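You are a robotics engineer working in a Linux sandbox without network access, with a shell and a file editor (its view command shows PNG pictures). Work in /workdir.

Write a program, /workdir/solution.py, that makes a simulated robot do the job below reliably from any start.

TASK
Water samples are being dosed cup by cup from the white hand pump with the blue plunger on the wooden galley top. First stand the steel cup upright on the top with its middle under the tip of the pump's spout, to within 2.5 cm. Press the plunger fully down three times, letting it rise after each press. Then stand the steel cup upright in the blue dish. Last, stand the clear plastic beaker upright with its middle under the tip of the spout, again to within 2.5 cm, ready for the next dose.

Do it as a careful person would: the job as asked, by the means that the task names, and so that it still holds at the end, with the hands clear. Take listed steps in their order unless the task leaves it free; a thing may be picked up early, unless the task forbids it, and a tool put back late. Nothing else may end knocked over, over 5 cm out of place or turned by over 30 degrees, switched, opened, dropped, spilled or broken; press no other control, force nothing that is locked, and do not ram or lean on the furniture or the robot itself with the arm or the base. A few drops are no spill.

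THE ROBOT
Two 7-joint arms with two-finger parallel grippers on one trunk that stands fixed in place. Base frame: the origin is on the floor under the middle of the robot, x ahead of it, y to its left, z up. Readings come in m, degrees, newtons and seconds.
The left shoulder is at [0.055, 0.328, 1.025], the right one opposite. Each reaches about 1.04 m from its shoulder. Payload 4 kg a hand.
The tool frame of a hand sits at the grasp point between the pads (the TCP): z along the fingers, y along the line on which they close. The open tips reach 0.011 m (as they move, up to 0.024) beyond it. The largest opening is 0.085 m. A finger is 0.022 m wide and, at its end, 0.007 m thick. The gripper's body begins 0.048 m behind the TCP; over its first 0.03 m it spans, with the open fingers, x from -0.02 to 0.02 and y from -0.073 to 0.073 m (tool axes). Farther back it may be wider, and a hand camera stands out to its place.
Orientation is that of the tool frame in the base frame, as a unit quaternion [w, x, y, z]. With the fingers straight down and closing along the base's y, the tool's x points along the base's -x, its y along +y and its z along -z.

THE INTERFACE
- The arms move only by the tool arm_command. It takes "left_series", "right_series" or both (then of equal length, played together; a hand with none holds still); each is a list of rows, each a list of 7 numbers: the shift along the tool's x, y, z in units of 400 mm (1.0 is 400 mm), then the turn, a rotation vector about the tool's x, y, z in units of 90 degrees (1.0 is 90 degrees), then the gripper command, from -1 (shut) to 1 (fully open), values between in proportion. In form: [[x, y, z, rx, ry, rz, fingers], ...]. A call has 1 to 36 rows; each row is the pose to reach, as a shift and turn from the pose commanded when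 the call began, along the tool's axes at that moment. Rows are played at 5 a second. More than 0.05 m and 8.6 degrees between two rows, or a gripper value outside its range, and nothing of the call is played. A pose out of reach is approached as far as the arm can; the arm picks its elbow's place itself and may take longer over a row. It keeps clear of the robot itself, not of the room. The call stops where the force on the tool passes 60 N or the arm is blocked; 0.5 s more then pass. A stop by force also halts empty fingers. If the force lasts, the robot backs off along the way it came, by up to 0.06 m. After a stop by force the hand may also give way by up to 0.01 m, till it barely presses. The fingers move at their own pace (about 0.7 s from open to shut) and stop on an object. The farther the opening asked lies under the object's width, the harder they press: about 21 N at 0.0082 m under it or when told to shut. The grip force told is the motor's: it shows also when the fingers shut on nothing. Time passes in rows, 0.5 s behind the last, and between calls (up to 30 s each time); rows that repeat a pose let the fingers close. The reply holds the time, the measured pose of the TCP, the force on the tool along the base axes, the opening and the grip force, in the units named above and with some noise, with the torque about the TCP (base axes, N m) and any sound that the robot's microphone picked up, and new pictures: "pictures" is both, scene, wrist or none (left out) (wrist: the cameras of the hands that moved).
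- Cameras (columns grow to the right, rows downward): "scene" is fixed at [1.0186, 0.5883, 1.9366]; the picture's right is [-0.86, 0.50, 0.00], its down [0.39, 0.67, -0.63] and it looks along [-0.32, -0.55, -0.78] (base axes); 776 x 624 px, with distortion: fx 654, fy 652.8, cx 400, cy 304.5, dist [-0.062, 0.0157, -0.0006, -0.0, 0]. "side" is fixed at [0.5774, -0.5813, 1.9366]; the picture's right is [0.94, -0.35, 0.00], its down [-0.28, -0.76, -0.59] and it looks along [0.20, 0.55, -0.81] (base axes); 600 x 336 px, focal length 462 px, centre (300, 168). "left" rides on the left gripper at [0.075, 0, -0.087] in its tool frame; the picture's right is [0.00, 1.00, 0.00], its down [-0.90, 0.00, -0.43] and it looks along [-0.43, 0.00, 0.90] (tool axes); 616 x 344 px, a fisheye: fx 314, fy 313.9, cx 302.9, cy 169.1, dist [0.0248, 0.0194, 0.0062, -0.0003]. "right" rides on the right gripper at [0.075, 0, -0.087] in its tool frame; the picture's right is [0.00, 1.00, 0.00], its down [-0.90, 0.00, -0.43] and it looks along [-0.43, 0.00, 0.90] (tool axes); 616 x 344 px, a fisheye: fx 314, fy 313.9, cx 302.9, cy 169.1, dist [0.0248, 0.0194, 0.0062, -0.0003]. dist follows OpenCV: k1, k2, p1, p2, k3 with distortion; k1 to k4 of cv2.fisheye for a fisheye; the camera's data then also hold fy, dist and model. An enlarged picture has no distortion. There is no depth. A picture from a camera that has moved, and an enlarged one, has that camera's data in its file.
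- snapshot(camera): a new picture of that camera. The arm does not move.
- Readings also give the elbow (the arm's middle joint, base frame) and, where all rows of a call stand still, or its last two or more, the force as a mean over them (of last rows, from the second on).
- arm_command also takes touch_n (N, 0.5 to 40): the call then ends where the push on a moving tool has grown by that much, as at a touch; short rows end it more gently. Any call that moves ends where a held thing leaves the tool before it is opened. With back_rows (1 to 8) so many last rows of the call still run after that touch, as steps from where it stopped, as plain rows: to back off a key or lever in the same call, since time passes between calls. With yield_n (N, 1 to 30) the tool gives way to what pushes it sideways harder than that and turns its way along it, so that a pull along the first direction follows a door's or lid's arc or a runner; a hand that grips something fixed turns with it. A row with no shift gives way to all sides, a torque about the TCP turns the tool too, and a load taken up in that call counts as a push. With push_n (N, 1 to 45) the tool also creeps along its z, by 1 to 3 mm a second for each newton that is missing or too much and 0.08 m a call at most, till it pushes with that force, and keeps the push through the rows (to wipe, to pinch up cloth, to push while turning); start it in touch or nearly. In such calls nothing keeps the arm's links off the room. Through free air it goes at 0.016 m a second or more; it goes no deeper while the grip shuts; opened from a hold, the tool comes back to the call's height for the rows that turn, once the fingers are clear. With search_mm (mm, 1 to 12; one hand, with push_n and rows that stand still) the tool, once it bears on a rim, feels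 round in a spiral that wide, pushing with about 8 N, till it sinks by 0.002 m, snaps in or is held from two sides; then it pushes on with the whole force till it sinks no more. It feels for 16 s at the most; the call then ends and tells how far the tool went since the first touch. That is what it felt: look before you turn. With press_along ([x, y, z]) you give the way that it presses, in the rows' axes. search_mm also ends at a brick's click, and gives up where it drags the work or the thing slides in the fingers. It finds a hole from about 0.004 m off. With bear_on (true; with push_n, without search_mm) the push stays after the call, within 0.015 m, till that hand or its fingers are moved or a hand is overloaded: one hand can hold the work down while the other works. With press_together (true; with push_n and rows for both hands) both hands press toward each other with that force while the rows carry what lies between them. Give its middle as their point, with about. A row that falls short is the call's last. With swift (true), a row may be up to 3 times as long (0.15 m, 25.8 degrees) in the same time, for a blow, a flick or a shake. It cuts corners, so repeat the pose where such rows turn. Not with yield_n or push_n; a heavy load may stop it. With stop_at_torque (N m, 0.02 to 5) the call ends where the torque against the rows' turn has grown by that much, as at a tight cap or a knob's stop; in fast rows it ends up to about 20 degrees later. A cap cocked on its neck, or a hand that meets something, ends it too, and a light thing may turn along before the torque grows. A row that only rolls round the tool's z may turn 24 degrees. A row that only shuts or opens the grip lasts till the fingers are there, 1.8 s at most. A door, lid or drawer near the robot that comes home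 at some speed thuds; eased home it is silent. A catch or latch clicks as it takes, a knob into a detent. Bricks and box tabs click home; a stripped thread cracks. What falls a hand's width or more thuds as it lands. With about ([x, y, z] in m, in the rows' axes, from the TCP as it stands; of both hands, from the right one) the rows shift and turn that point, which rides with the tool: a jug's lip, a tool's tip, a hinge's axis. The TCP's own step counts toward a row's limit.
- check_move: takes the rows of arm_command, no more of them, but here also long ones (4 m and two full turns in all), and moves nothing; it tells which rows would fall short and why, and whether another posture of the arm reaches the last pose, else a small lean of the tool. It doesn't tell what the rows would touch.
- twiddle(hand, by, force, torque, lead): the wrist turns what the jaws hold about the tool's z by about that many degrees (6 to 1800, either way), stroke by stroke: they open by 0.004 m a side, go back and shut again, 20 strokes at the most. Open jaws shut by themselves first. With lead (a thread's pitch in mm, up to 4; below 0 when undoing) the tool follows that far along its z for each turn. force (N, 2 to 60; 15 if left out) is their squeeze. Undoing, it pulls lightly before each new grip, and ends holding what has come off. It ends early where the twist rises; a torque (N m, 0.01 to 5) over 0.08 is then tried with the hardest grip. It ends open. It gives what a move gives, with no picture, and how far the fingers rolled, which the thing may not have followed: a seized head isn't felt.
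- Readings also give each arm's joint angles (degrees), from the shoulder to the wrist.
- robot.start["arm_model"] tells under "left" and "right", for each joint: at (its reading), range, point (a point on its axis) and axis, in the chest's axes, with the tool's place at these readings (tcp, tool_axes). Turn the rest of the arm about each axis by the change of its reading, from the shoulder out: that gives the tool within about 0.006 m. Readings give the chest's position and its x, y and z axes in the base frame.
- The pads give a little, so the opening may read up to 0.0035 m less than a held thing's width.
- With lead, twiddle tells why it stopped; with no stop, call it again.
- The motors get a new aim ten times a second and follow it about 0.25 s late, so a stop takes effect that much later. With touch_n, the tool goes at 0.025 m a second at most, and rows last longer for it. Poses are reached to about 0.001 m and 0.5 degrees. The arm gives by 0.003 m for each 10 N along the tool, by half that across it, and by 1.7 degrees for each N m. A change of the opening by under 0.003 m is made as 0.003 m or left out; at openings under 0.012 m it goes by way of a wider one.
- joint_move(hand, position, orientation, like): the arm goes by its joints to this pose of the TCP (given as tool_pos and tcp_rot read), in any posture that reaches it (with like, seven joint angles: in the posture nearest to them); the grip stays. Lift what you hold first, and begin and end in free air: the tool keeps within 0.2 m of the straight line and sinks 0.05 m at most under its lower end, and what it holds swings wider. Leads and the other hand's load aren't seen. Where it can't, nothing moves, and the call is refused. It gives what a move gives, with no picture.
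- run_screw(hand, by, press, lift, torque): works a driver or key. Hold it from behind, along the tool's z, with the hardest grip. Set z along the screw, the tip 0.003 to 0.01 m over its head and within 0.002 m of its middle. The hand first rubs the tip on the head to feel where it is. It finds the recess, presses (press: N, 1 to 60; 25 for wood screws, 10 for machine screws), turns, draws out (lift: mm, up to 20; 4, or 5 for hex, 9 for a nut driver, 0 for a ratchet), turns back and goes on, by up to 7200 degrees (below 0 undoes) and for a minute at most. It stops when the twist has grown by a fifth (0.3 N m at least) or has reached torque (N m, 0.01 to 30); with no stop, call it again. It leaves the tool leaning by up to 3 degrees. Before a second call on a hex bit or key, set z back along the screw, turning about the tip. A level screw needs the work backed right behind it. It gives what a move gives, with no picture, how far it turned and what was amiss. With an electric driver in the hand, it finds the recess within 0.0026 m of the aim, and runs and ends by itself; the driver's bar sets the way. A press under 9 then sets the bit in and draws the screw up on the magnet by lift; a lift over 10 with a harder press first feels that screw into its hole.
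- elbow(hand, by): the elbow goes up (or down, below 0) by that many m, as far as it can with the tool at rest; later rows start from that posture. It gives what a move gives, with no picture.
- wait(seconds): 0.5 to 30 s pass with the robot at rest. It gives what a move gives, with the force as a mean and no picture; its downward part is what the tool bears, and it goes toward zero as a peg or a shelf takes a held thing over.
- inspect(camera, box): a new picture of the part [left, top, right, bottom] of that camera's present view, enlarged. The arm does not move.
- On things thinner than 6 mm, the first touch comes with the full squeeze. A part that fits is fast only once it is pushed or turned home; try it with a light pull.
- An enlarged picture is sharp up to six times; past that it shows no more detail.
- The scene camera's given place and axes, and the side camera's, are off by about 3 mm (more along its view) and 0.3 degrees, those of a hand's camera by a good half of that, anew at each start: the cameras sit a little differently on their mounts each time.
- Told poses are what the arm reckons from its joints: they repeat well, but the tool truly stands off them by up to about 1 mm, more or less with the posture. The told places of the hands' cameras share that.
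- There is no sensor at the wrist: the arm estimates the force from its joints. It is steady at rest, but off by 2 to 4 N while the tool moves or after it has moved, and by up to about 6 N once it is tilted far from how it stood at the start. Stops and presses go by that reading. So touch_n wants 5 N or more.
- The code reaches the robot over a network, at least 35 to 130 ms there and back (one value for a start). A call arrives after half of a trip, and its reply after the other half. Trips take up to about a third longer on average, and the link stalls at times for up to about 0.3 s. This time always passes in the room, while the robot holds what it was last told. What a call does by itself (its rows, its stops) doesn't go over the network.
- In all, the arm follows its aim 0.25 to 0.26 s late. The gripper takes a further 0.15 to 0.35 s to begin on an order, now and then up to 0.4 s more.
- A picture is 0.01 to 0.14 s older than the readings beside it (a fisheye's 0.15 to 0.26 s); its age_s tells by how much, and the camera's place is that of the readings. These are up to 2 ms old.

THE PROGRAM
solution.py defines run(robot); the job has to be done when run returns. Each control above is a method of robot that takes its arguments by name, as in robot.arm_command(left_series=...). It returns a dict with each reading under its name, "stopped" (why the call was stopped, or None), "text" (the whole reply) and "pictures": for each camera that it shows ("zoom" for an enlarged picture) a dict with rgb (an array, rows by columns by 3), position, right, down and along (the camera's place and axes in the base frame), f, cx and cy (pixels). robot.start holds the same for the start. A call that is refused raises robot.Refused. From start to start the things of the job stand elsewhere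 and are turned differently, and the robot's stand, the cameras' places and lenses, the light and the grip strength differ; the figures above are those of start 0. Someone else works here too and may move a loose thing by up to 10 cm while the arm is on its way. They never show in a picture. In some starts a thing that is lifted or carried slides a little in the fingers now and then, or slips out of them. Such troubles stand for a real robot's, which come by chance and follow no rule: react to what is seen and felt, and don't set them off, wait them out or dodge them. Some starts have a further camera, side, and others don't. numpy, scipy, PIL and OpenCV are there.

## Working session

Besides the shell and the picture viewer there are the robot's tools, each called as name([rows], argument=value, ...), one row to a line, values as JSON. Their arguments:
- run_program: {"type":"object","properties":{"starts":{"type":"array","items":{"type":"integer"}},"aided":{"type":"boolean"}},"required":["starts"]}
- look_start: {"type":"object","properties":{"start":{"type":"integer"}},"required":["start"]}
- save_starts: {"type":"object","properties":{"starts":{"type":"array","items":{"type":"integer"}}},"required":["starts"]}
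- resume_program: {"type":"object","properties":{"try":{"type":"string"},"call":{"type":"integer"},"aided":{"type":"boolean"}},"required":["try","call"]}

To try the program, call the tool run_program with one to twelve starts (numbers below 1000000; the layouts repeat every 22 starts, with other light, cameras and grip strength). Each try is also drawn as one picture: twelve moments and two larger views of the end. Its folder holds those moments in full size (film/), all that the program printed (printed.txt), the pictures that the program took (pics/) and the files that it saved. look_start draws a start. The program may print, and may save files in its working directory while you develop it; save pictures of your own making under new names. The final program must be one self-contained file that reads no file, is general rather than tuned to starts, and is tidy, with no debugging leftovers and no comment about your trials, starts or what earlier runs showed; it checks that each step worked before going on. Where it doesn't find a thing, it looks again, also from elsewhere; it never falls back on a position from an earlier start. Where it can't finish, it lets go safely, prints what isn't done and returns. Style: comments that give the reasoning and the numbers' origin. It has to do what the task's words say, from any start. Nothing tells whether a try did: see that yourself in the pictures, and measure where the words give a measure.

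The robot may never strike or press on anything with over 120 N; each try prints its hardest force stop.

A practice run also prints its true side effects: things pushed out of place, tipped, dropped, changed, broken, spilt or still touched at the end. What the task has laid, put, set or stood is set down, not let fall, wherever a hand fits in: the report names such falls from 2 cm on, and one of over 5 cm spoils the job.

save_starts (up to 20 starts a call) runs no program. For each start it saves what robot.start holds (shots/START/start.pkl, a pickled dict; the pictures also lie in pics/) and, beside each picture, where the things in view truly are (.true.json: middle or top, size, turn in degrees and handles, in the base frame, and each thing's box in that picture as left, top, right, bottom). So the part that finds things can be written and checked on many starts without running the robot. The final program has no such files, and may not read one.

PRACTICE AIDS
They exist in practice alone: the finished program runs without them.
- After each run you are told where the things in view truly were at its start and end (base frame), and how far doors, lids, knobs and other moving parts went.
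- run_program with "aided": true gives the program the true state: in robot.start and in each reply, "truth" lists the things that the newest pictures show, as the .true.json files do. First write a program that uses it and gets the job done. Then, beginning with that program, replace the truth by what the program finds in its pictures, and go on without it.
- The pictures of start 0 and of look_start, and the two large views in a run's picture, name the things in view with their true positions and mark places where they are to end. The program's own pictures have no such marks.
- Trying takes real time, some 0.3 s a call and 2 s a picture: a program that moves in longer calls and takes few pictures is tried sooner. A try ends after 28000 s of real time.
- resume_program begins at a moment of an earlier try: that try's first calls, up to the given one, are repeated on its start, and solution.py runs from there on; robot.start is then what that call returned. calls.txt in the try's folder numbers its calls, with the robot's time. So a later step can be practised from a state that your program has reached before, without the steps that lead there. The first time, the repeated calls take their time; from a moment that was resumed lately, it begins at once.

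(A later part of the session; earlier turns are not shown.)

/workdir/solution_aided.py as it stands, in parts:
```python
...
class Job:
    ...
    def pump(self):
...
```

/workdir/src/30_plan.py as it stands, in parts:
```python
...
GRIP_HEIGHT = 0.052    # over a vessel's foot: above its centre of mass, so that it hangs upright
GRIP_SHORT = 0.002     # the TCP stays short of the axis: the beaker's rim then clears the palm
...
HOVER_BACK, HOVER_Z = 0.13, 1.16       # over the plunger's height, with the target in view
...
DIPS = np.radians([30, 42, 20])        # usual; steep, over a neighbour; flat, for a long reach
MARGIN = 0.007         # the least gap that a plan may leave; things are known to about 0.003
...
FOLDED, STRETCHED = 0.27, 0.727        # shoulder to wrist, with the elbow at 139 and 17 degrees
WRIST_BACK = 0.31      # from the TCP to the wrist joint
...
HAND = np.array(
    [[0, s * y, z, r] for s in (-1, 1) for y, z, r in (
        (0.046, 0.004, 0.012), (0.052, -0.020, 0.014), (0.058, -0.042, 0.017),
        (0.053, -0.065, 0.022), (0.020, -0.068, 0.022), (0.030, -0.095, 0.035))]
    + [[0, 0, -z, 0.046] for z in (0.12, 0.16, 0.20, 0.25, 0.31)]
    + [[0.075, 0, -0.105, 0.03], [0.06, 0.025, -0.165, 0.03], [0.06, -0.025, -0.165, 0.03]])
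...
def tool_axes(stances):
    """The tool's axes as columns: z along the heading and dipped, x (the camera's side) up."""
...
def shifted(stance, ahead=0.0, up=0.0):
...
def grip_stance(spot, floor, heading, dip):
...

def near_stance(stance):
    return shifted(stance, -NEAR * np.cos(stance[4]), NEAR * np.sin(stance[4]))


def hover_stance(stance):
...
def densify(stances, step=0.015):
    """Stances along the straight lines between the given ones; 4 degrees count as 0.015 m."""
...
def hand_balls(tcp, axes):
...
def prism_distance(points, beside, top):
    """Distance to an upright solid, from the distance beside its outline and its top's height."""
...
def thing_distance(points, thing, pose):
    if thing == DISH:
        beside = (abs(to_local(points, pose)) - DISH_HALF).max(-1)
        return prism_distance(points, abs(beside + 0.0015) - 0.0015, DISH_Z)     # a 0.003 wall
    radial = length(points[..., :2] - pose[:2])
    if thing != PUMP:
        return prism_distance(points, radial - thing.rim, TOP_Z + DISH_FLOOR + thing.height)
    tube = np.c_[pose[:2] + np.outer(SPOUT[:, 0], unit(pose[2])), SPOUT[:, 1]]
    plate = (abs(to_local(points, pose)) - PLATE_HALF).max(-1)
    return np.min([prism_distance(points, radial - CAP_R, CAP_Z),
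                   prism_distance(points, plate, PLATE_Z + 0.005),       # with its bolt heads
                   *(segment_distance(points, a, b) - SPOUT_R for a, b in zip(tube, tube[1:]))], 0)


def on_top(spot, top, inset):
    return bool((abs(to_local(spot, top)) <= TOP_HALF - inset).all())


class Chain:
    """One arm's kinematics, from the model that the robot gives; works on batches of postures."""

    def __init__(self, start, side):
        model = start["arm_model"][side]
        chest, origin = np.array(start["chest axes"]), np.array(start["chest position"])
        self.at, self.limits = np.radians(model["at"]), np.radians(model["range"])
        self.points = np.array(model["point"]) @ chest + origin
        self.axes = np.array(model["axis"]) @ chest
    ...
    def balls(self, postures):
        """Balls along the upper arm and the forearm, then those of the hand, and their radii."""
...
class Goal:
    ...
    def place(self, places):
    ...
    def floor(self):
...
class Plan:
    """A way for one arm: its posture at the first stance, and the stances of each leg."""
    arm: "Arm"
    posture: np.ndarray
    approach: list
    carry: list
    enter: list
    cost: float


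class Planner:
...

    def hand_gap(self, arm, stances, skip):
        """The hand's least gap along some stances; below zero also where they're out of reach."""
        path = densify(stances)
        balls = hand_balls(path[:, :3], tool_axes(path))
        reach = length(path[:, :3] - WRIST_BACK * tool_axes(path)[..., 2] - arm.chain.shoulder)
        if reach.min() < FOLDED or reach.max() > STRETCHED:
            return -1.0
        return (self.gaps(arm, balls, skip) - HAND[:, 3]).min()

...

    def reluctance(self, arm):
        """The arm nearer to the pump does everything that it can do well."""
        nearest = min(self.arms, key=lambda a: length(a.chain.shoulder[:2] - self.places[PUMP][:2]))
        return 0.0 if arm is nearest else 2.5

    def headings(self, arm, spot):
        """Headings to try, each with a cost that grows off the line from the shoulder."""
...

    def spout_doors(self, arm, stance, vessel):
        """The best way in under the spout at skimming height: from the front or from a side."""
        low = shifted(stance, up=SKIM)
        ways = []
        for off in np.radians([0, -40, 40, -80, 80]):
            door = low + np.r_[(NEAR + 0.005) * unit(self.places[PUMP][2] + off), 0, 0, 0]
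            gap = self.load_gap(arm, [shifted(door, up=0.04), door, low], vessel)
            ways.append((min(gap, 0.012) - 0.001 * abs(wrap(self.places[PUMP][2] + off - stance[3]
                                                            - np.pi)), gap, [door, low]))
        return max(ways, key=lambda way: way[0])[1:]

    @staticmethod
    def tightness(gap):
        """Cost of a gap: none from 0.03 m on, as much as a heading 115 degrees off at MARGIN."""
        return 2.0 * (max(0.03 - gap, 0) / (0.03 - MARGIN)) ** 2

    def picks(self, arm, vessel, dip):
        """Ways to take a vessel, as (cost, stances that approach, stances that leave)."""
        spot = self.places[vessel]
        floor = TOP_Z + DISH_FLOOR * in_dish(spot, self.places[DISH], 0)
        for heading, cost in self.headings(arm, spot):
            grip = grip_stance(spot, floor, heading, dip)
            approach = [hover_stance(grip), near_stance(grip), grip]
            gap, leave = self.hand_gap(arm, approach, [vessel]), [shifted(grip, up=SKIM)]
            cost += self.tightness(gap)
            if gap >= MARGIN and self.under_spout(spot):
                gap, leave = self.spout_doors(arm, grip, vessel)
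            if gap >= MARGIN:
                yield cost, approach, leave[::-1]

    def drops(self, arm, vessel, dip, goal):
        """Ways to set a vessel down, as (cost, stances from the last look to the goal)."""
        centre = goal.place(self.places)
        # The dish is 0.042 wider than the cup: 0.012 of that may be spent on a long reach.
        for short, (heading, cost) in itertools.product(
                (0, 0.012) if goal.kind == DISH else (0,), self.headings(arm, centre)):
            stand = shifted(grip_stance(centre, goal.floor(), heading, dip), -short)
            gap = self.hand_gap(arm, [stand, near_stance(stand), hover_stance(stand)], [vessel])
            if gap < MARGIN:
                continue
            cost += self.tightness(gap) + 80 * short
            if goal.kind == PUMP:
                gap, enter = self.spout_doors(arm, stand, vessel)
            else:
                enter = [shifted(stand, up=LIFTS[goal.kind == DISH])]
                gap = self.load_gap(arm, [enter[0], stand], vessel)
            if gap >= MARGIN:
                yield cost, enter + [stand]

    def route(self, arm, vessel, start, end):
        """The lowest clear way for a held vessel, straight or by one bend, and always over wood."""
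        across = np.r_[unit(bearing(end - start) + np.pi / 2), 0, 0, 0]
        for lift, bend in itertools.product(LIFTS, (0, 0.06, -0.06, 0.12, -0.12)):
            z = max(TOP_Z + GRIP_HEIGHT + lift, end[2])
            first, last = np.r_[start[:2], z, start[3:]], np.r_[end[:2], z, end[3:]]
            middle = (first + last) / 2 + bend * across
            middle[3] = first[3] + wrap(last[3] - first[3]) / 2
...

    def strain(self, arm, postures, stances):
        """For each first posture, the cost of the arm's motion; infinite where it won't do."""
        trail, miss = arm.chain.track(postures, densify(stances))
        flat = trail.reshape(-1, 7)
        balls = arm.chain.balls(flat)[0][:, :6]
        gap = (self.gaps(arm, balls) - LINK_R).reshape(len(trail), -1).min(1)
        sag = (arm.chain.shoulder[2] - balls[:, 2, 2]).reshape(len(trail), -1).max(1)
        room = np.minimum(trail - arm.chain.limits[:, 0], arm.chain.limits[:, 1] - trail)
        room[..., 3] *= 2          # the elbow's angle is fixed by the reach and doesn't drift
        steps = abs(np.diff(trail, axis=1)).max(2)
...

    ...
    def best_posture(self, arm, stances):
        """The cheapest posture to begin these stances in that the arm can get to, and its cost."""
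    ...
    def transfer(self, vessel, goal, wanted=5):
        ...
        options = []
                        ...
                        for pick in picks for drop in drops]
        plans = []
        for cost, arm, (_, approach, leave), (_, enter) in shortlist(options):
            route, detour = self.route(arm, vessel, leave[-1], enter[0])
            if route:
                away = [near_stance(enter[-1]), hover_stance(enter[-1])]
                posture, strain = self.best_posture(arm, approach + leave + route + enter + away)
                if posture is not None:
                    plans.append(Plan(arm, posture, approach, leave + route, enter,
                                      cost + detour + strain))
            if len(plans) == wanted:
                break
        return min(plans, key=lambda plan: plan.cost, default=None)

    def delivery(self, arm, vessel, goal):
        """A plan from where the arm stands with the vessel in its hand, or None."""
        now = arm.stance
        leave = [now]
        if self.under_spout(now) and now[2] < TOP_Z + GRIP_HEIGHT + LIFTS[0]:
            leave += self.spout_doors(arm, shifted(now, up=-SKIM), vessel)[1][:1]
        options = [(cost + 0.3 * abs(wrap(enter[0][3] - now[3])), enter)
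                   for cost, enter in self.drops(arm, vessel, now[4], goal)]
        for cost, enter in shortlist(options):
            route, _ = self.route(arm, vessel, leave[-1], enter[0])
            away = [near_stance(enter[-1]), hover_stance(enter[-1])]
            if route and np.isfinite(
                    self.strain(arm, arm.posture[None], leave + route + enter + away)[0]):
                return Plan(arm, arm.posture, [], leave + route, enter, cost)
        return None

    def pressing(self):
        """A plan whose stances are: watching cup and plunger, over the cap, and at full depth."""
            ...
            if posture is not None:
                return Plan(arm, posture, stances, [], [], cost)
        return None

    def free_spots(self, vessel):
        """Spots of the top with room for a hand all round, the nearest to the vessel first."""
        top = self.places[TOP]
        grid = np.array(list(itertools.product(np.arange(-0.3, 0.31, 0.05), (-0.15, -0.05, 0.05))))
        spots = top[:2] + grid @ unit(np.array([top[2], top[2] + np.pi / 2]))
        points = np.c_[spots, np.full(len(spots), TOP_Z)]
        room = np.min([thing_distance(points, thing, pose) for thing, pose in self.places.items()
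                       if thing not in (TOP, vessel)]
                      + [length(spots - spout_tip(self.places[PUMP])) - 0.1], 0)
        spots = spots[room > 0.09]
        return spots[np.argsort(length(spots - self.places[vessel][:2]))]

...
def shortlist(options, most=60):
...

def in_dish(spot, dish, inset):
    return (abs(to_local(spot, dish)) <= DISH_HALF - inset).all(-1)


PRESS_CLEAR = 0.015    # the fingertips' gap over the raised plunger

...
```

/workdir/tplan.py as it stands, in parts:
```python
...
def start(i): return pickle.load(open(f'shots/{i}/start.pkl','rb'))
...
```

View /workdir/v/a.png

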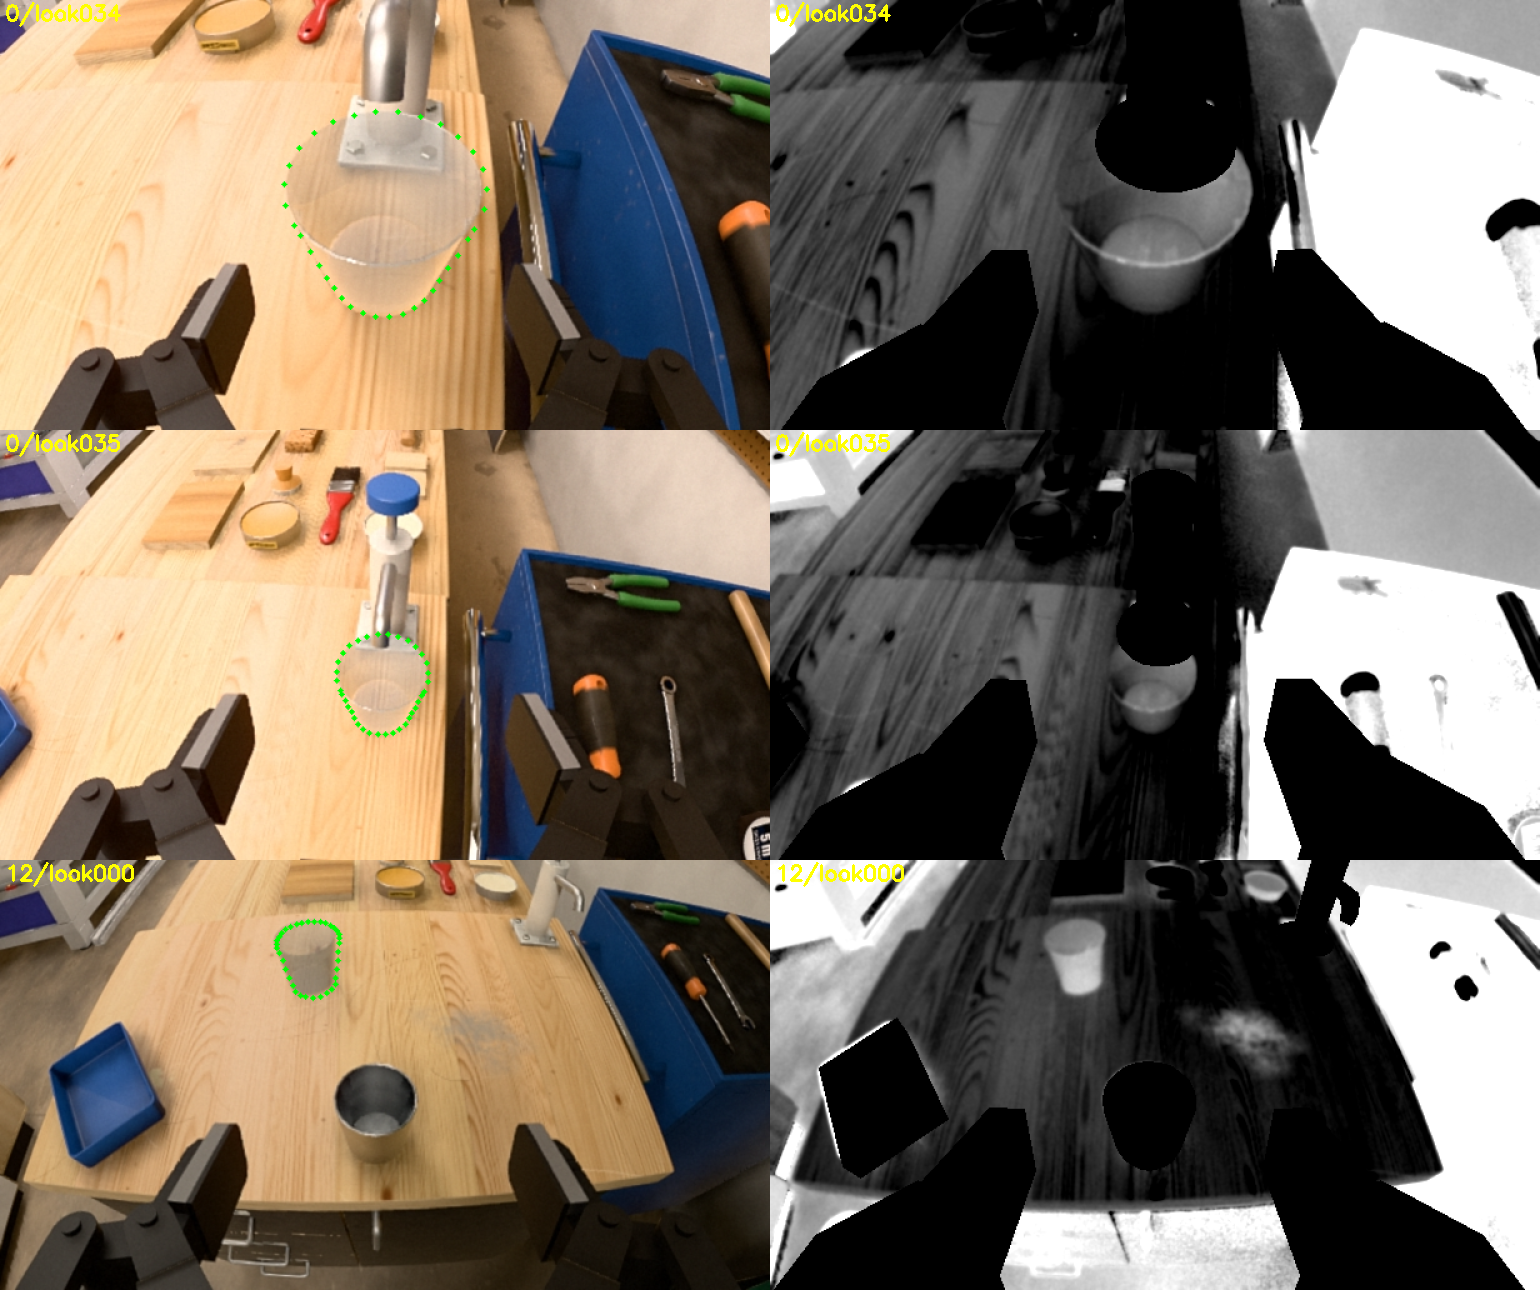

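```bash
cd /workdir && mkdir -p old && cp -r src old/src_aided && cat > src/00_head.py <<'EOF'
"""Dose a steel cup at the galley pump, stand it in the dish, and put the beaker under the spout.

Things are found by fitting their known outlines to the pictures. The spout leaves no room for a
hand above a vessel, so both are taken from the side, with the fingers dipped and the hand's camera
on top. Every move is first played through on a model of the arm, the hand and what is on the top.

Lengths are in m, angles in radians. A "stance" of the hand is [x, y, z, heading, dip]. A thing's
"pose" is [x, y, turn]; a vessel has no turn, and its third number is its lift over the top.
"""
import itertools
from dataclasses import dataclass

import cv2
import numpy as np
from scipy.spatial.transform import Rotation

# Sizes of the furniture and the things, measured in close and enlarged pictures.
TOP_Z = 0.900                          # the galley top over the floor
TOP_HALF = np.array([0.39, 0.24])      # half its length and depth
CAP_R, CAP_Z, CAP_THICK = 0.022, 1.095, 0.014      # the plunger's blue cap, raised
STROKE = 0.030                         # the plunger's travel
BARREL_R, BARREL_Z = 0.020, 1.035
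PLATE_HALF, PLATE_Z = 0.035, 0.906     # the pump's square foot
SPOUT_R = 0.0065
SPOUT = np.array([[0.020, 1.020], [0.082, 1.032], [0.093, 1.025], [0.100, 1.011]])  # (out, z)
DISH_HALF, DISH_Z = np.array([0.06, 0.08]), 0.935
DISH_TAPER, DISH_FLOOR = 0.005, 0.004  # how far its walls lean out, and its floor's thickness


@dataclass(frozen=True)
class Vessel:
    """A slightly conical cup: the radii of its foot and rim, and its height."""
    name: str
    foot: float
    rim: float
    height: float

    def __str__(self):
        return self.name


CUP = Vessel("steel cup", 0.030, 0.036, 0.080)
BEAKER = Vessel("clear beaker", 0.030, 0.040, 0.075)
DISH, PUMP, CAP, TOP = "blue dish", "pump", "plunger", "galley top"


class Upset(Exception):
    """A step didn't go as planned; the hand is to be cleared and the step planned anew."""


class GiveUp(Exception):
    """The job can't be carried on safely."""


# ------------------------------------------------------------------------------------ geometry

CIRCLE = np.linspace(0, 2 * np.pi, 24, endpoint=False)


def unit(angle):
    return np.stack([np.cos(angle), np.sin(angle)], -1)


def bearing(vector):
    return np.arctan2(vector[1], vector[0])


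def wrap(angle):
    return (angle + np.pi) % (2 * np.pi) - np.pi


def length(vectors):
    return np.linalg.norm(vectors, axis=-1)


def apart(a, b):
    """The distance between two poses or points, seen from above."""
    return length(a[..., :2] - b[..., :2])


def grid(*axes):
    return np.stack(np.meshgrid(*axes, indexing="ij"), -1).reshape(-1, len(axes))


def lifted(flat, z):
    return np.concatenate([flat, np.broadcast_to(z, flat.shape[:-1])[..., None]], -1)


def to_local(points, pose):
    """The x and y of points in the frame of a pose."""
    return (points[..., :2] - pose[:2]) @ unit(np.array([pose[2], pose[2] + np.pi / 2])).T


def to_base(local, poses):
    """Points given by x and y in the frames of many poses, in one row for each pose."""
    ahead, left = unit(poses[:, 2:3]), unit(poses[:, 2:3] + np.pi / 2)
    return poses[:, None, :2] + local[..., :1] * ahead + local[..., 1:2] * left


def within(points, pose, half):
    """Whether points lie over a rectangle of these half sizes."""
    return (abs(to_local(points, pose)) <= half).all(-1)


def ring(poses, radius, z, angles=CIRCLE):
    return lifted(poses[:, None, :2] + radius * unit(angles), z)


def spout_tip(pump):
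    return pump[:2] + SPOUT[-1, 0] * unit(pump[2])
EOF
cat > src/20_eyes.py <<'EOF'


# -------------------------------------------------------------------------------------- seeing

class View:
    """A picture as logarithms of its colours, whose differences don't depend on the exposure."""

    def __init__(self, name, picture):
        self.name, self.camera = name, picture
        self.eye = np.array(picture["position"], float)
        self.axes = np.array([picture[axis] for axis in ("right", "down", "along")], float)
        # Adding 10 keeps the grain of near-black pixels small.
        self.logs = cv2.GaussianBlur(np.log(picture["rgb"].astype(np.float32) + 10), (0, 0), 0.7)

    def project(self, points):
        camera = self.camera
        x, y, z = np.moveaxis((points - self.eye) @ self.axes.T, -1, 0)
        off_axis = np.hypot(x, y) + 1e-9
        angle = np.arctan2(off_axis, z)
        if camera.get("model") == "fisheye":
            radius = angle * np.polyval([*camera["dist"][::-1], 1], angle ** 2)
        else:
            radius = np.tan(np.minimum(angle, 1.2))      # 69 degrees is outside these pictures
            radius = radius * np.polyval([*camera.get("dist", [0, 0])[1::-1], 1], radius ** 2)
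        scale = radius / off_axis
        return np.stack([camera["cx"] + camera["f"] * x * scale,
                         camera["cy"] + camera.get("fy", camera["f"]) * y * scale], -1)

    def colours(self, points):
        """The colours at a table of points; NaN where they're hidden or outside the picture."""
        return cv2.remap(self.logs, self.project(points).astype(np.float32), None,
                         cv2.INTER_LINEAR, borderValue=(np.nan,) * 3)

    def hide(self, bodies):
        """Blank out convex bodies, each given by its points."""
        for points in bodies:
            if ((points - self.eye) @ self.axes[2]).min() > 0:
                pixels = np.clip(self.project(points), -5000, 5000).round().astype(np.int32)
                cv2.fillConvexPoly(self.logs, cv2.convexHull(pixels), (np.nan,) * 3)

    def pixel_size(self, pose):
        return length(np.r_[pose[:2], TOP_Z + 0.07] - self.eye) / self.camera["f"]

    def error(self, pose):
        """How far off a fit may be: three pixels, drawn out where the view is a grazing one."""
        ray = self.eye - np.r_[pose[:2], TOP_Z + 0.07]
        return 3 * self.pixel_size(pose) * length(ray) / ray[2]


def warmth(logs):
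    """Red over blue: about 0.4 for the pine top, 0.1 for white and steel, -1 for blue plastic."""
    return logs[..., 0] - logs[..., 2]


def light(logs):
    return logs[..., 1]


# Evidence, of which -1 to 1 counts, that a material begins between two colours: one just inside
# an outline, one just outside. Each divisor is about half of the material's usual step.

def pine_edge(inside, outside):
    step = (light(inside) - light(outside) + warmth(inside) - warmth(outside)) / 0.3
    return np.where(warmth(inside) < 0.15, -0.5, step)


def blue_edge(inside, outside):
    """Blue against blue counts a little, since a blue cart may be what's behind."""
    blue_in, blue_out = (np.clip((0.1 - warmth(side)) / 0.5, 0, 1) for side in (inside, outside))
    return 1.3 * blue_in - 0.8 * blue_out - 0.3


def pale_edge(inside, outside):
    """White and polished parts are greyer than what's around them, or much lighter."""
    greyer = (abs(warmth(outside) - 0.1) - abs(warmth(inside) - 0.1)) / 0.15
    step = np.maximum(greyer, (light(inside) - light(outside) - 0.3) / 0.4)
    return np.where(warmth(inside) < -0.25, -0.5, step)


def steel_edge(inside, outside):
    """The cup's mouth is dark, and less blue than the dish even where it mirrors that."""
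    step = np.maximum((light(outside) - light(inside)) / 0.6,
                      (warmth(inside) - warmth(outside) - 0.2) / 0.5)
    return np.where(np.exp(inside[..., 2]) - np.exp(inside[..., 0]) > 70, -0.5, step)


def veil_edge(inside, outside):
    """Clear plastic lays a grey veil: it dims pine or cools it, and lightens what's dark.

    Across the pine's own grain red changes by half of what blue does; that much is discounted.
    """
    red, _, blue = np.moveaxis(inside - outside, -1, 0)
    on_pine = (warmth(outside) > 0.1) & (light(outside) > np.log(110))
    return np.where(on_pine, np.maximum((blue / 2 - red) / 0.05, (blue - red) / 0.12), red / 0.15)


def cone_outline(poses, eye, foot, rim, low, high):
    """An upright cone seen from above: 10 points on its sides, then far rim and near foot."""
    facing = bearing((eye[:2] - poses[:, :2]).T)[:, None]
    at_eye = foot + (rim - foot) * (eye[2] - low) / (high - low)
    flank = np.arccos(np.clip(at_eye / (apart(eye, poses)[:, None] + 1e-9), -1, 1))
    sides = [ring(poses, foot + share * (rim - foot), low + share * (high - low),
                  facing + flank * [-1, 1]) for share in np.linspace(0.1, 0.9, 5)]
    far = ring(poses, rim, high, facing + flank + (np.pi - flank) * np.linspace(0, 2, 18))
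    near = ring(poses, foot, low, facing + flank * np.linspace(-0.85, 0.85, 8))
    return np.concatenate([*sides, far, near], 1)


def box_outline(poses, eye, half, low, high, count, taper=0):
    """A box's outline: the foot of each wall that faces the eye, and the top of the others."""
    along, parts = np.linspace(-0.8, 0.8, count), []
    for axis, sign in itertools.product((0, 1), (-1, 1)):
        side = np.roll(np.c_[np.full(count, sign), along], axis, 1)
        top = lifted(to_base(side * half, poses), high)
        foot = lifted(to_base(side * (half - taper), poses), low)
        normal = lifted(sign * (high - low) * unit(poses[:, 2:3] + axis * np.pi / 2), -taper)
        parts.append(np.where(((eye - top) * normal).sum(-1, keepdims=True) > 0, foot, top))
    return np.concatenate(parts, 1)


def spout_axis(poses):
    out = np.linspace(BARREL_R + 0.01, SPOUT[-1, 0], 9)
    return lifted(to_base(np.c_[out, 0 * out], poses), np.interp(out, *SPOUT.T))


def outlines(thing, poses, eye, grow):
    """A thing's outlines at many poses, with its sizes grown a little, and their materials."""
    if thing == TOP:
        return [(pine_edge, box_outline(poses, eye, TOP_HALF + grow, TOP_Z, TOP_Z, 12))]
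    if thing == DISH:
        return [(blue_edge, box_outline(poses, eye, DISH_HALF + grow, TOP_Z + 0.002, DISH_Z, 7,
                                        DISH_TAPER))]
    if thing == PUMP:
        axis, radius = spout_axis(poses), BARREL_R + grow
        across = np.cross(np.gradient(axis, axis=1), axis - eye)
        across *= max(SPOUT_R + grow, 0) / length(across)[..., None]
        barrel = cone_outline(poses, eye, radius, radius, TOP_Z + 0.02, BARREL_Z)[:, :10]
        return [*outlines(CAP, poses * [1, 1, 0], eye, grow), (pale_edge, barrel),
                (pale_edge, box_outline(poses, eye, PLATE_HALF + grow, TOP_Z, PLATE_Z, 4)),
                (pale_edge, np.concatenate([axis + across, axis - across], 1))]
    lift = poses[:, 2:3]
    if thing == CAP:
        radius, top = CAP_R + grow, CAP_Z + lift
        return [(blue_edge, cone_outline(poses, eye, radius, radius, top - CAP_THICK, top)[:, 8::2])]
    if thing == CUP:                       # its outside mirrors the top, so only its mouth counts
        return [(steel_edge, ring(poses, CUP.rim - 0.0025 + grow, TOP_Z + lift + CUP.height))]
    return [(veil_edge, cone_outline(poses, eye, thing.foot + grow, thing.rim + grow,
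                                     TOP_Z + lift, TOP_Z + lift + thing.height))]


def bodies(thing, pose):
    """Convex pieces that together cover a thing, with 0.004 m to spare."""
    poses = pose[None]

    def box(half, high):
        corners = to_base(grid((-1, 1), (-1, 1)) * (half + 0.004), poses)[0]
        return np.vstack([lifted(corners, TOP_Z), lifted(corners, high)])

    def cone(foot, rim, low, high):
        return np.vstack([ring(poses, foot + 0.004, low)[0], ring(poses, rim + 0.004, high)[0]])

    if thing == DISH:
        return [box(DISH_HALF, DISH_Z)]
    if thing != PUMP:
        return [cone(thing.foot, thing.rim, TOP_Z + pose[2], TOP_Z + pose[2] + thing.height)]
    axis, cube = spout_axis(poses)[0], grid(*[(-1, 1)] * 3) * SPOUT_R
    return [cone(BARREL_R, CAP_R, TOP_Z, CAP_Z), box(PLATE_HALF, PLATE_Z),
            *(np.vstack([a + cube, b + cube]) for a, b in zip(axis, axis[1:]))]


def finger_bodies(arm):
    """Each finger's tip and knuckle, as far as the hand's own camera sees them."""
    (position, axes), inner = arm.pose, arm.width / 2 - 0.003
    tip = [(inner, 0.015), (inner + 0.012, 0.015), (inner, -0.03), (inner + 0.019, -0.03)]
    knuckle = [(inner + 0.019, -0.022), (0.076, -0.045), (inner, -0.03), (0.02, -0.07), (0.076, -0.07)]
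    return [position + np.array([[x, side * y, z] for y, z in part for x in (-0.012, 0.013)]) @ axes.T
            for side in (-1, 1) for part in (tip, knuckle)]


def finger_offset(view, arm):
    """How far to the tool's +y the open fingers seem to be, if both stand against a light ground.

    The camera can sit 0.003 m off its told place, which is all that the beaker has to spare.
    """
    position, axes = arm.pose
    across = arm.width / 2 + np.arange(-0.007, 0.007, 0.0002)
    edges = []
    for side in (-1, 1):
        pad = grid([-0.011], side * across, np.linspace(-0.015, 0.003, 8))    # over its lower edge
        shade = light(view.colours((position + pad @ axes.T).reshape(len(across), -1, 3)))
        shade = np.exp(shade).mean(1)
        fall = shade[:-6] - shade[6:]
        if not (fall.max() > 40 and shade[0] > 2.5 * shade[-15]):
            return None
        edges.append(side * across[fall.argmax() + 3])
    return np.mean(edges)


def match(view, thing, poses, slack):
    """For each pose, the mean evidence of edges within some slack, and the share that's in sight."""
    if len(poses) > 4000:
        return np.hstack([match(view, thing, half, slack) for half in np.array_split(poses, 2)])
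    evidence = []
    for (edge, inner), (_, outer) in zip(*(outlines(thing, poses, view.eye, sign * slack)
                                           for sign in (-1, 1))):
        inside, outside = view.colours(inner), view.colours(outer)
        hidden = np.isnan(inside + outside)[..., 0]
        evidence.append(np.where(hidden, np.nan, np.clip(edge(inside, outside), -1, 1)))
    evidence = np.concatenate(evidence, 1)
    return np.array([np.nan_to_num(evidence).mean(1), np.isfinite(evidence).mean(1)])


# The turn that shifts a thing's outline by 1 m. The pump is bolted square to the top, whose long
# edges give its turn better than its own spout does.
TURN_RATE = {TOP: 1 / 0.4, DISH: 1 / 0.08}
CLUTTER = 0.35         # the evidence that grain and stains give to the best of many outlines
FOUND = 0.25           # the rating that's asked of a thing in a new place; half of it in the old
CLEAR = 0.5            # the evidence from which one view's fit is trusted to the pixel


@dataclass
class Fit:
    """A thing's best pose in one view, the evidence for it, and the share that's in sight."""
    view: View
    pose: np.ndarray
    evidence: float
    seen: float


def refine(view, thing, pose, coarse, freedom=None):
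    """The best fit within three coarse steps of a pose; freedom scales its third number's steps."""
    pixel = view.pixel_size(pose)
    freedom = TURN_RATE.get(thing, 0) if freedom is None else freedom
    for step in (coarse, coarse / 2.5, coarse / 6):
        shifts, slack = step * np.arange(-3, 4), max(step, 1.2 * pixel, 0.001)
        poses = pose + grid(shifts, shifts, np.unique(shifts * freedom))
        score, _ = match(view, thing, poses, slack)
        # Poses within the slack of the true one score alike, so take the middle of the plateau.
        plateau = apart(poses, poses[score.argmax()]) < 2.1 * slack
        pose = np.average(poses, 0, plateau * np.exp((score - score.max()) / 0.02))
    return Fit(view, pose, *match(view, thing, pose[None], max(step, 1.6 * pixel, 0.002))[:, 0])


def examine(views, thing, pose, step):
    """Each view's own fit near a pose, since their cameras disagree by up to 0.02 m."""
    return [refine(view, thing, pose, max(step / 2, 0.005)) for view in views
            if match(view, thing, pose[None], step)[1, 0] > 0.3]


def rating(fits):
    """The evidence of all views beyond that of clutter; a view of an empty place counts against."""
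    return sum(fit.evidence - CLUTTER * fit.seen for fit in fits)


def search_poses(thing, places):
    """Everywhere that a thing may be, and the step between these poses."""
    if thing == TOP:
        poses = grid(np.arange(0.2, 1.1, 0.03), np.arange(-1, 1, 0.03), np.radians(range(0, 180, 6)))
        return poses[length(poses[:, :2]) < 1.1], 0.03       # within the arms' reach
    top, step = places[TOP], {DISH: 0.015, PUMP: 0.01}.get(thing, 0.007)
    spots = to_base(grid(*(np.arange(0.01 - half, half, step) for half in TOP_HALF)), top[None])[0]
    if thing == DISH:
        return np.vstack([lifted(spots, turn) for turn in np.radians(range(0, 180, 15))]), step
    if thing == PUMP:                                        # its spout points across the top
        return np.vstack([lifted(spots, top[2] + turn) for turn in (-np.pi / 2, np.pi / 2)]), step
    return lifted(spots, DISH_FLOOR * (DISH in places and within(spots, places[DISH], DISH_HALF))), step


def candidates(views, thing, places, count):
    """The fits at the best few poses that are well apart, by the evidence of all views together."""
    poses, step = search_poses(thing, places)
    score = sum(match(view, thing, poses, 0.9 * step)[0] for view in views)
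    for _ in range(count):
        best = poses[score.argmax()]
        turned = abs(np.sin(poses[:, 2] - best[2])) > 0.5
        score[(apart(poses, best) < 4 * step) & ~turned] = -np.inf
        yield examine(views, thing, best, step)


class Eyes:
    """Keeps the things' places up to date, from the fixed cameras and those of the hands."""

    def __init__(self, robot, arms):
        self.robot, self.arms = robot, {arm.side: arm for arm in arms}
        self.fixed = [name for name in ("scene", "side") if name in robot.start["pictures"]]
        self.places, self.errors = {}, {}
        self.offsets = {name: [] for name in [*self.fixed, *self.arms]}    # of each camera's place
        self.in_hand = None                # the held vessel's pose in the frame of the stance

    def picture(self, name):
        return self.robot.snapshot(camera=name)["pictures"][name]

    def view(self, name, picture):
        """The view of a picture, with the camera's place put right as far as that is known."""
        view, offsets = View(name, picture), self.offsets[name]
        if name in self.arms:
            arm = self.arms[name]
            offset = finger_offset(view, arm) if arm.width > 0.083 else None
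            offsets += [] if offset is None else [offset]
            view.eye -= np.median(offsets or [0]) * arm.pose[1][:, 1]
        elif offsets:
            view.eye[:2] += np.median(offsets, 0)
        return view

    def views(self, pictures, held=None):
        """The views of some pictures, without the robot and what it holds."""
        views = [self.view(name, picture) for name, picture in pictures.items()]
        for view, arm in itertools.product(views, self.arms.values()):
            if view.name == arm.side:
                view.hide(finger_bodies(arm))
            else:
                centres, radii = arm.chain.balls(arm.posture[None])
                view.hide(centre + 1.15 * radius * unit(CIRCLE) @ view.axes[:2]
                          for centre, radius in zip(centres[0], radii))
            if held:
                view.hide(bodies(held, self.places[held]))
        return views

    def error(self, fit):
        """A fit's likely error; a fixed camera adds 0.012 m until a hand's has put it right."""
        unchecked = fit.view.name in self.fixed and not self.offsets[fit.view.name]
        return fit.view.error(fit.pose) / max(fit.evidence, 0.1) + 0.012 * unchecked

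    def best(self, fits):
        return min(fits, key=lambda fit: self.error(fit) + (fit.evidence < CLUTTER * fit.seen))

    def survey(self, pictures):
        """Find the top, and the things on it. The bench behind it is of the same wood, so of
        the best few rectangles the one is taken that also bears the pump and the dish."""
        views, choices = self.views(pictures), []
        for fits in filter(None, candidates(views, TOP, {}, 4)):
            top = max(fits, key=lambda fit: fit.evidence).pose
            borne = [max(map(rating, candidates(views, thing, {TOP: top}, 2))) for thing in (PUMP, DISH)]
            if max(borne) > FOUND / 2:
                choices.append((rating(fits) + sum(borne), top))
        if choices:
            self.places[TOP] = max(choices, key=lambda choice: choice[0])[1]
            self.read(pictures)

    def look(self, arm, held=None, wide=True):
        """Look from a hand and, if wide, from the fixed cameras; returns the things' sightings."""
        pictures = {name: self.picture(name) for name in [arm.side] + self.fixed * wide}
        if held:
            self.expect(held, held_pose(arm.stance))
        unchecked = [name for name in self.fixed if not self.offsets[name]]
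        sightings = self.read(pictures, held)
        if any(self.offsets[name] for name in unchecked):
            sightings = self.read(pictures, held)
        return sightings

    def expect(self, thing, pose):
        """Take a place on trust, until the thing is next seen."""
        self.places[thing], self.errors[thing] = pose, np.inf

    def read(self, pictures, held=None):
        """Find the things in order of their plainness, blanking each out for the faint beaker."""
        views, sightings = self.views(pictures, held), {}
        for thing in (PUMP, DISH, CUP, BEAKER):
            if thing == BEAKER:
                for view, other in itertools.product(views, {PUMP, DISH, CUP} & set(self.places)):
                    view.hide(bodies(other, self.places[other]))
            fits = self.find(views, thing) if thing != held else None
            if fits:
                sightings[thing] = self.best(fits)
                self.update(thing, sightings[thing])
                self.compare(sightings[thing], fits)
        return sightings

    def find(self, views, thing):
        """The fits of a thing where it was or, if it's loose and plainer there, somewhere else."""
        options = []
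        if thing in self.places:
            fits = examine(views, thing, self.places[thing], 0.01)
            options.append((rating(fits) + FOUND / 2, fits))
        if thing != PUMP or not options:
            options += [(rating(fits), fits) for fits in candidates(views, thing, self.places, 2)]
        worth, fits = max(options, key=lambda option: option[0])
        return fits if worth > FOUND else None

    def update(self, thing, fit):
        """A sighting replaces a finer one only if the two can't both be right."""
        error, old = self.error(fit), self.errors.get(thing, np.inf)
        if error > 1.2 * old:
            change = fit.pose - self.places[thing]
            turn = np.sin(change[2]) / TURN_RATE.get(thing, np.inf)
            if thing == PUMP or length(np.r_[change[:2], turn]) < error + old:
                return
        self.places[thing], self.errors[thing] = fit.pose, error

    def compare(self, close, fits):
        """A thing that a hand sees from close by shows how far off the fixed cameras are."""
        if close.view.name in self.arms and close.evidence > CLEAR and self.error(close) < 0.006:
            for fit in fits:
                if fit.view.name in self.fixed and fit.evidence > CLEAR:
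                    told = np.array(fit.view.camera["position"])
                    self.offsets[fit.view.name].append((close.pose - fit.pose + fit.view.eye - told)[:2])

    def note_grip(self, arm, vessel):
        """Remember where the hand's camera sees a vessel that has just been taken."""
        view = self.view(arm.side, self.picture(arm.side))
        expected = held_pose(arm.stance)
        fit = refine(view, vessel, expected, 0.0015, 1)
        self.in_hand = np.r_[to_local(fit.pose, np.r_[expected[:2], arm.stance[3]]),
                             fit.pose[2] - expected[2]]

    def has_slid(self, arm, vessel):
        """Whether the held vessel's outline fits clearly better 0.005 m or more from where it was.

        It turns about the line between the pads, so that is its rim's shift at a tilt of 10 degrees.
        """
        view = self.view(arm.side, self.picture(arm.side))
        expected = held_pose(arm.stance)
        shifts = np.arange(-0.024, 0.0241, 0.0015)
        moves = self.in_hand + grid(shifts, [0], shifts[:-8])
        poses = lifted(to_base(moves[:, :2], np.r_[expected[:2], arm.stance[3]][None])[0],
                       expected[2] + moves[:, 2])
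        score, _ = match(view, vessel, poses, 0.0015)
        stayed = length(moves - self.in_hand) < 0.005
        return score[~stayed].max() > score[stayed].max() + 0.08

    def plunger_is_up(self, arm):
        """Whether the cap fits best within 0.006 m of its raised height."""
        view = self.view(arm.side, self.picture(arm.side))
        lifts = np.arange(-STROKE, 0.0061, 0.002)
        score, _ = match(view, CAP, lifted(np.tile(self.places[PUMP][:2], (len(lifts), 1)), lifts), 0.004)
        return score.max() > 0.1 and np.average(lifts, 0, np.exp(score / 0.05)) > -0.006
EOF
python3 - <<'EOF'
s=open('/workdir/src/30_plan.py').read()
def cut(s,a,b,new):
    i=s.index(a); j=s.index(b,i) if b else len(s); return s[:i]+new+s[j:]
s=cut(s,'SKIM = ','DIPS =','''# A vessel travels as low as the spout demands, whose tip is 0.028 over the cup's rim: should it
# slip, the top catches it between the fingers. It's lifted only over the dish or the other vessel.
LIFTS = np.array([0.012, 0.06, 0.115])
''')
s=s.replace('''def near_stance(stance):''','''def held_pose(stance):
    """The pose of a vessel that sits in the hand as it should."""
    return shifted(stance, GRIP_SHORT, -GRIP_HEIGHT - TOP_Z)[:3]


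def near_stance(stance):''')
s=s.replace('''        beside = (abs(to_local(points, pose)) - DISH_HALF).max(-1)
        return prism_distance(points, abs(beside + 0.0015) - 0.0015, DISH_Z)     # a 0.003 wall
    radial = length(points[..., :2] - pose[:2])
''','''        return prism_distance(points, (abs(to_local(points, pose)) - DISH_HALF).max(-1), DISH_Z)
    radial = apart(points, pose)
''')
s=cut(s,'def on_top(','class Chain','')
s=s.replace('''    carry: list
    enter: list
    cost: float''','''    carry: list
    cost: float''')
s=s.replace('''"""A way for one arm: its posture at the first stance, and the stances of each leg."""''','''"""A way for one arm: its first posture, and the stances of its empty and its loaded hand."""''')
s=cut(s,'    def hand_gap(','    def reluctance','''    def hand_gaps(self, arm, path, skip):
        """The hand's gap at each stance of a path; below zero also where that is out of reach."""
        axes = tool_axes(path)
        reach = length(path[:, :3] - WRIST_BACK * axes[..., 2] - arm.chain.shoulder)
        gaps = (self.gaps(arm, hand_balls(path[:, :3], axes), skip) - HAND[:, 3]).min(1)
        return np.where((reach < FOLDED) | (reach > STRETCHED), -1, gaps)

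    def hand_gap(self, arm, stances, skip):
        return self.hand_gaps(arm, densify(stances), skip).min()

    def load_gaps(self, arm, path, vessel):
        """The gap of the hand and the vessel that it holds, at each stance of a path."""
        skin = np.concatenate([ring(path, np.interp(share, [0, 1], [vessel.foot, vessel.rim]),
                                    path[:, 2:3] + share * vessel.height - GRIP_HEIGHT, CIRCLE[::2])
                               for share in (0, 0.3, 1)], 1)
        gaps = [thing_distance(skin, thing, pose).min(1) for thing, pose in self.places.items()
                if thing not in (TOP, vessel)]
        return np.min([self.hand_gaps(arm, path, [vessel]), *gaps], 0)

''')
s=s.replace("length(a.chain.shoulder[:2] - self.places[PUMP][:2])","apart(a.chain.shoulder, self.places[PUMP])")
s=cut(s,'    def spout_doors(','    @staticmethod','')
s=s.replace("(max(0.03 - gap, 0) /","(np.maximum(0.03 - gap, 0) /")
s=cut(s,'    def picks(','    def strain(','''    def picks(self, arm, vessel, dip):
        """Ways to take a vessel, as (cost, the stances hover, near and grip)."""
        pose = self.places[vessel]
        for heading, cost in self.headings(arm, pose):
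            grip = grip_stance(pose, TOP_Z + pose[2], heading, dip)
            approach = [hover_stance(grip), near_stance(grip), grip]
            gap = self.hand_gap(arm, approach, [vessel])
            if gap >= MARGIN:
                yield cost + self.tightness(gap), approach

    def drops(self, arm, vessel, dip, goal):
        """Ways to set a vessel down and leave it, as (cost, the stance at which it stands)."""
        centre = goal.place(self.places)
        # The dish is 0.042 wider than the cup: 0.012 of that may be spent on a long reach.
        for short, (heading, cost) in itertools.product(
                (0, 0.012) if goal.kind == DISH else (0,), self.headings(arm, centre)):
            stand = shifted(grip_stance(centre, goal.floor(), heading, dip), -short)
            above = shifted(stand, up=LIFTS[int(goal.kind == DISH)])
            gap = self.hand_gap(arm, [stand, near_stance(stand), hover_stance(stand)], [vessel])
            if gap >= MARGIN and self.load_gaps(arm, above[None], vessel)[0] >= MARGIN:
                yield cost + self.tightness(gap) + 80 * short, stand

    def route(self, arm, vessel, start, stand):
        """The best way for a held vessel, straight or by one bend, and its cost."""
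        best, change = (None, np.inf), stand - start
        change[3] = wrap(change[3])
        across = np.r_[unit(bearing(change) + np.pi / 2), 0, 0, 0]
        bends = [start + share * change + side * bend * across for bend in (0.06, 0.12, 0.2)
                 for side in (-1, 1) for share in (0.5, 0.15, 0.85)]
        for middle in [start + change / 2, *bends]:
            cost = 2 * (apart(start, middle) + apart(middle, stand))
            if cost < best[1] and (middle is not any(middle is bend for bend in bends)
                                   or within(middle, self.places[TOP], TOP_HALF - 0.05)):
                stances, extra = self.profile(arm, vessel, start, middle, stand)
                best = min(best, (stances, cost + extra), key=lambda way: way[1])
        return best

    def profile(self, arm, vessel, start, middle, stand):
        """The stances along a line that lift a vessel only where they must, and the cost of that."""
        path = densify([start, middle, stand])
        levels = np.repeat(path[None], len(LIFTS), 0)
        levels[..., 2] = TOP_Z + GRIP_HEIGHT + LIFTS[:, None]
        gaps = self.load_gaps(arm, levels.reshape(-1, 5), vessel).reshape(len(LIFTS), -1)
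        # A tight start or end is no fault of the route; away from them it keeps a wider gap.
        clear = gaps >= np.clip(0.3 * np.minimum(apart(path, start), apart(path, stand)), 0.002, 0.011)
        needed, steps = clear.argmax(0), np.arange(len(path) - 1)
        level = np.maximum(needed[:-1], needed[1:])
        if not (clear[level, steps] & clear[level, steps + 1]).all():
            return None, np.inf
        stances = [levels[level[0], 0]]
        for step in steps[1:]:
            if level[step] != level[step - 1] or apart(path[step], middle) < 1e-6:
                stances += [levels[index, step] for index in dict.fromkeys(level[step - 1:step + 1])]
        # Each 0.1 m that it's carried high costs 1, and as much if it only just clears something.
        cost = apart(path[1:], path[:-1]) @ (10 * level + 7 * self.tightness(gaps[level, steps]))
        return stances + [levels[level[-1], -1], stand], cost

''')
s=s.replace('''            if cost < best[1] and (middle is not any(middle is bend for bend in bends)
                                   or within(middle, self.places[TOP], TOP_HALF - 0.05)):
''','''            if cost < best[1]:
''').replace('''        for middle in [start + change / 2, *bends]:
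''','''        bends = [bend for bend in bends if within(bend, self.places[TOP], TOP_HALF - 0.05)]
        for middle in [start + change / 2, *bends]:
''')
s=cut(s,'        plans = []\n        for cost, arm, (_, approach, leave)','    def pressing','''        plans = []
        for cost, arm, (_, approach), (_, stand) in shortlist(options):
            carry, effort = self.route(arm, vessel, approach[-1], stand)
            if carry:
                away = [near_stance(stand), hover_stance(stand)]
                posture, strain = self.best_posture(arm, approach + carry + away)
                if posture is not None:
                    plans.append(Plan(arm, posture, approach, carry, cost + effort + strain))
            if len(plans) == wanted:
                break
        return min(plans, key=lambda plan: plan.cost, default=None)

    def delivery(self, arm, vessel, goal):
        """The stances to a goal from where the arm stands with a vessel in its hand, or None."""
        now = arm.stance
        options = [(cost + 0.3 * abs(wrap(stand[3] - now[3])), stand)
                   for cost, stand in self.drops(arm, vessel, now[4], goal)]
        ways = []
        for cost, stand in shortlist(options):
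            carry, effort = self.route(arm, vessel, now, stand)
            if carry:
                away = [near_stance(stand), hover_stance(stand)]
                strain = self.strain(arm, arm.posture[None], [now] + carry + away)[0]
                ways += [(cost + effort + strain, carry)] * int(np.isfinite(strain))
            if len(ways) == 3:
                break
        return shortlist(ways)[0][1] if ways else None

''')
s=s.replace("return Plan(arm, posture, stances, [], [], cost)\n        return None\n",'''return Plan(arm, posture, stances, [], cost)
        return None

    def lookouts(self, thing):
        """Plans for looking at where a thing was, and then at each third of the top, from above."""
        spots = to_base(np.array([[0, 0], [-0.25, 0], [0.25, 0]]), self.places[TOP][None])[0]
        for spot in [self.places[thing][:2]] * 2 * (thing in self.places) + list(spots):
            pass
''')
s=cut(s,'    def lookouts(','    def free_spots','''    def lookouts(self, thing):
        """Plans for looking from well above: at where a thing was, then at each third of the top."""
        spots = list(to_base(np.array([[0, 0], [-0.25, 0], [0.25, 0]]), self.places[TOP][None])[0])
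        spots = [self.places[thing]] + spots if thing in self.places else spots
        for off, spot in itertools.product((0, -0.6, 0.6), spots):
            for arm in sorted(self.arms, key=self.reluctance):
                heading = bearing(spot[:2] - arm.chain.shoulder[:2]) + off
                stance = shifted(np.r_[spot[:2], HOVER_Z + 0.04, heading, DIPS[1]], -0.1)
                if self.hand_gap(arm, [stance], []) >= MARGIN:
                    posture, cost = self.best_posture(arm, [stance, stance])
                    if posture is not None:
                        yield Plan(arm, posture, [stance], [], cost)
                        break

''')
s=s.replace('''        nearest = min(self.arms, key=lambda a: apart(a.chain.shoulder, self.places[PUMP]))''','''        centre = self.places.get(PUMP, self.places[TOP])
        nearest = min(self.arms, key=lambda other: apart(other.chain.shoulder, centre))''')
s=s.replace('''        grid = np.array(list(itertools.product(np.arange(-0.3, 0.31, 0.05), (-0.15, -0.05, 0.05))))
        spots = top[:2] + grid @ unit(np.array([top[2], top[2] + np.pi / 2]))
        points = np.c_[spots, np.full(len(spots), TOP_Z)]
''','''        spots = to_base(grid(np.arange(-0.3, 0.31, 0.05), (-0.15, -0.05, 0.05, 0.15)), top[None])[0]
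        points = lifted(spots, TOP_Z)
''')
s=s.replace("+ [length(spots - spout_tip(self.places[PUMP])) - 0.1], 0)","+ [apart(spots, spout_tip(self.places[PUMP])) - 0.1], 0)").replace("np.argsort(length(spots - self.places[vessel][:2]))","np.argsort(apart(spots, self.places[vessel]))")
s=cut(s,'def in_dish(','PRESS_CLEAR =','')
open('/workdir/src/30_plan.py','w').write(s)
EOF
cat tplan.py
```

```text
import json,time,sys,pickle
exec(open('src/00_head.py').read()+open('src/30_plan.py').read())
np.set_printoptions(precision=3,suppress=True,linewidth=170)
def start(i): return pickle.load(open(f'shots/{i}/start.pkl','rb'))
def places_of(things):
    th={t['name']:t for t in things}; P={}
    for n,k in [('steel cup',CUP),('mixing beaker',BEAKER),('weighing dish',DISH)]:
        if n in th: P[k]=np.r_[th[n]['centre'][:2],np.radians(th[n]['yaw'])]
    if 'galley top' in th:
        P[TOP]=np.r_[th['galley top']['top'][:2],np.radians(th['galley top']['yaw'])]
        if 'galley pump plunger' in th: P[PUMP]=np.r_[th['galley pump plunger']['centre'][:2],P[TOP][2]-np.pi/2]
    return P
def truth(i): return places_of(json.load(open(f'shots/{i}/pics/000_scene.true.json'))['things'])
class FakeArm:
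    def __init__(s,st,side): s.side=side; s.chain=Chain(st,side); s.posture=np.radians(st[side+'_joint angles']); s.home=s.posture
    def idle_balls(s):
        b,r=s.chain.balls(s.home[None]); return b[0],r
def desc(p):
    if p is None: return 'NONE'
    if not p.carry: return f'{p.arm.side} dip {np.degrees(p.approach[0][4]):.0f} head {np.degrees(p.approach[0][3]):.0f} q {np.degrees(p.posture).round()}'
    return f'{p.arm.side} dip {np.degrees(p.approach[0][4]):.0f} head {np.degrees(p.approach[0][3]):.0f}->{np.degrees(p.enter[-1][3]):.0f} lift {max(c[2] for c in p.carry)-TOP_Z-GRIP_HEIGHT:.3f} cost {p.cost:.2f} q {np.degrees(p.posture).round()}'
def job(st,P,log=print):
    arms=[FakeArm(st,s) for s in ('right','left')]
    def adv(p):
        for a in arms:
            if a is not p.arm: a.posture=a.home
        s=p.approach+p.carry+p.enter+([near_stance(p.enter[-1]),hover_stance(p.enter[-1])] if p.enter else p.approach[1::-1])
        p.arm.posture=p.arm.chain.track(p.posture[None],densify(s))[0][0,-1]
    ok=True
    for v,g in [(CUP,Goal(PUMP)),(None,None),(CUP,Goal(DISH)),(BEAKER,Goal(PUMP))]:
        t=time.time(); pl=Planner(arms,P)
        p=pl.pressing() if v is None else pl.transfer(v,g)
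        if p is None and v:
            d=pl.detour(v,g); log('   detour',d,'%.1fs'%(time.time()-t))
            if d:
                p=pl.transfer(*d); log('     ',desc(p)); adv(p); P[d[0]]=np.r_[d[1].spot,0]; p=pl.transfer(v,g)
        log('  ',v.name if v else 'press',desc(p),'%.1fs'%(time.time()-t))
        if p: adv(p)
        else: ok=False
        if v: P[v]=np.r_[g.place(P),0]
    return ok
if __name__=='__main__':
  for i in map(int,sys.argv[1:]):
    print('start',i); job(start(i),truth(i))
```

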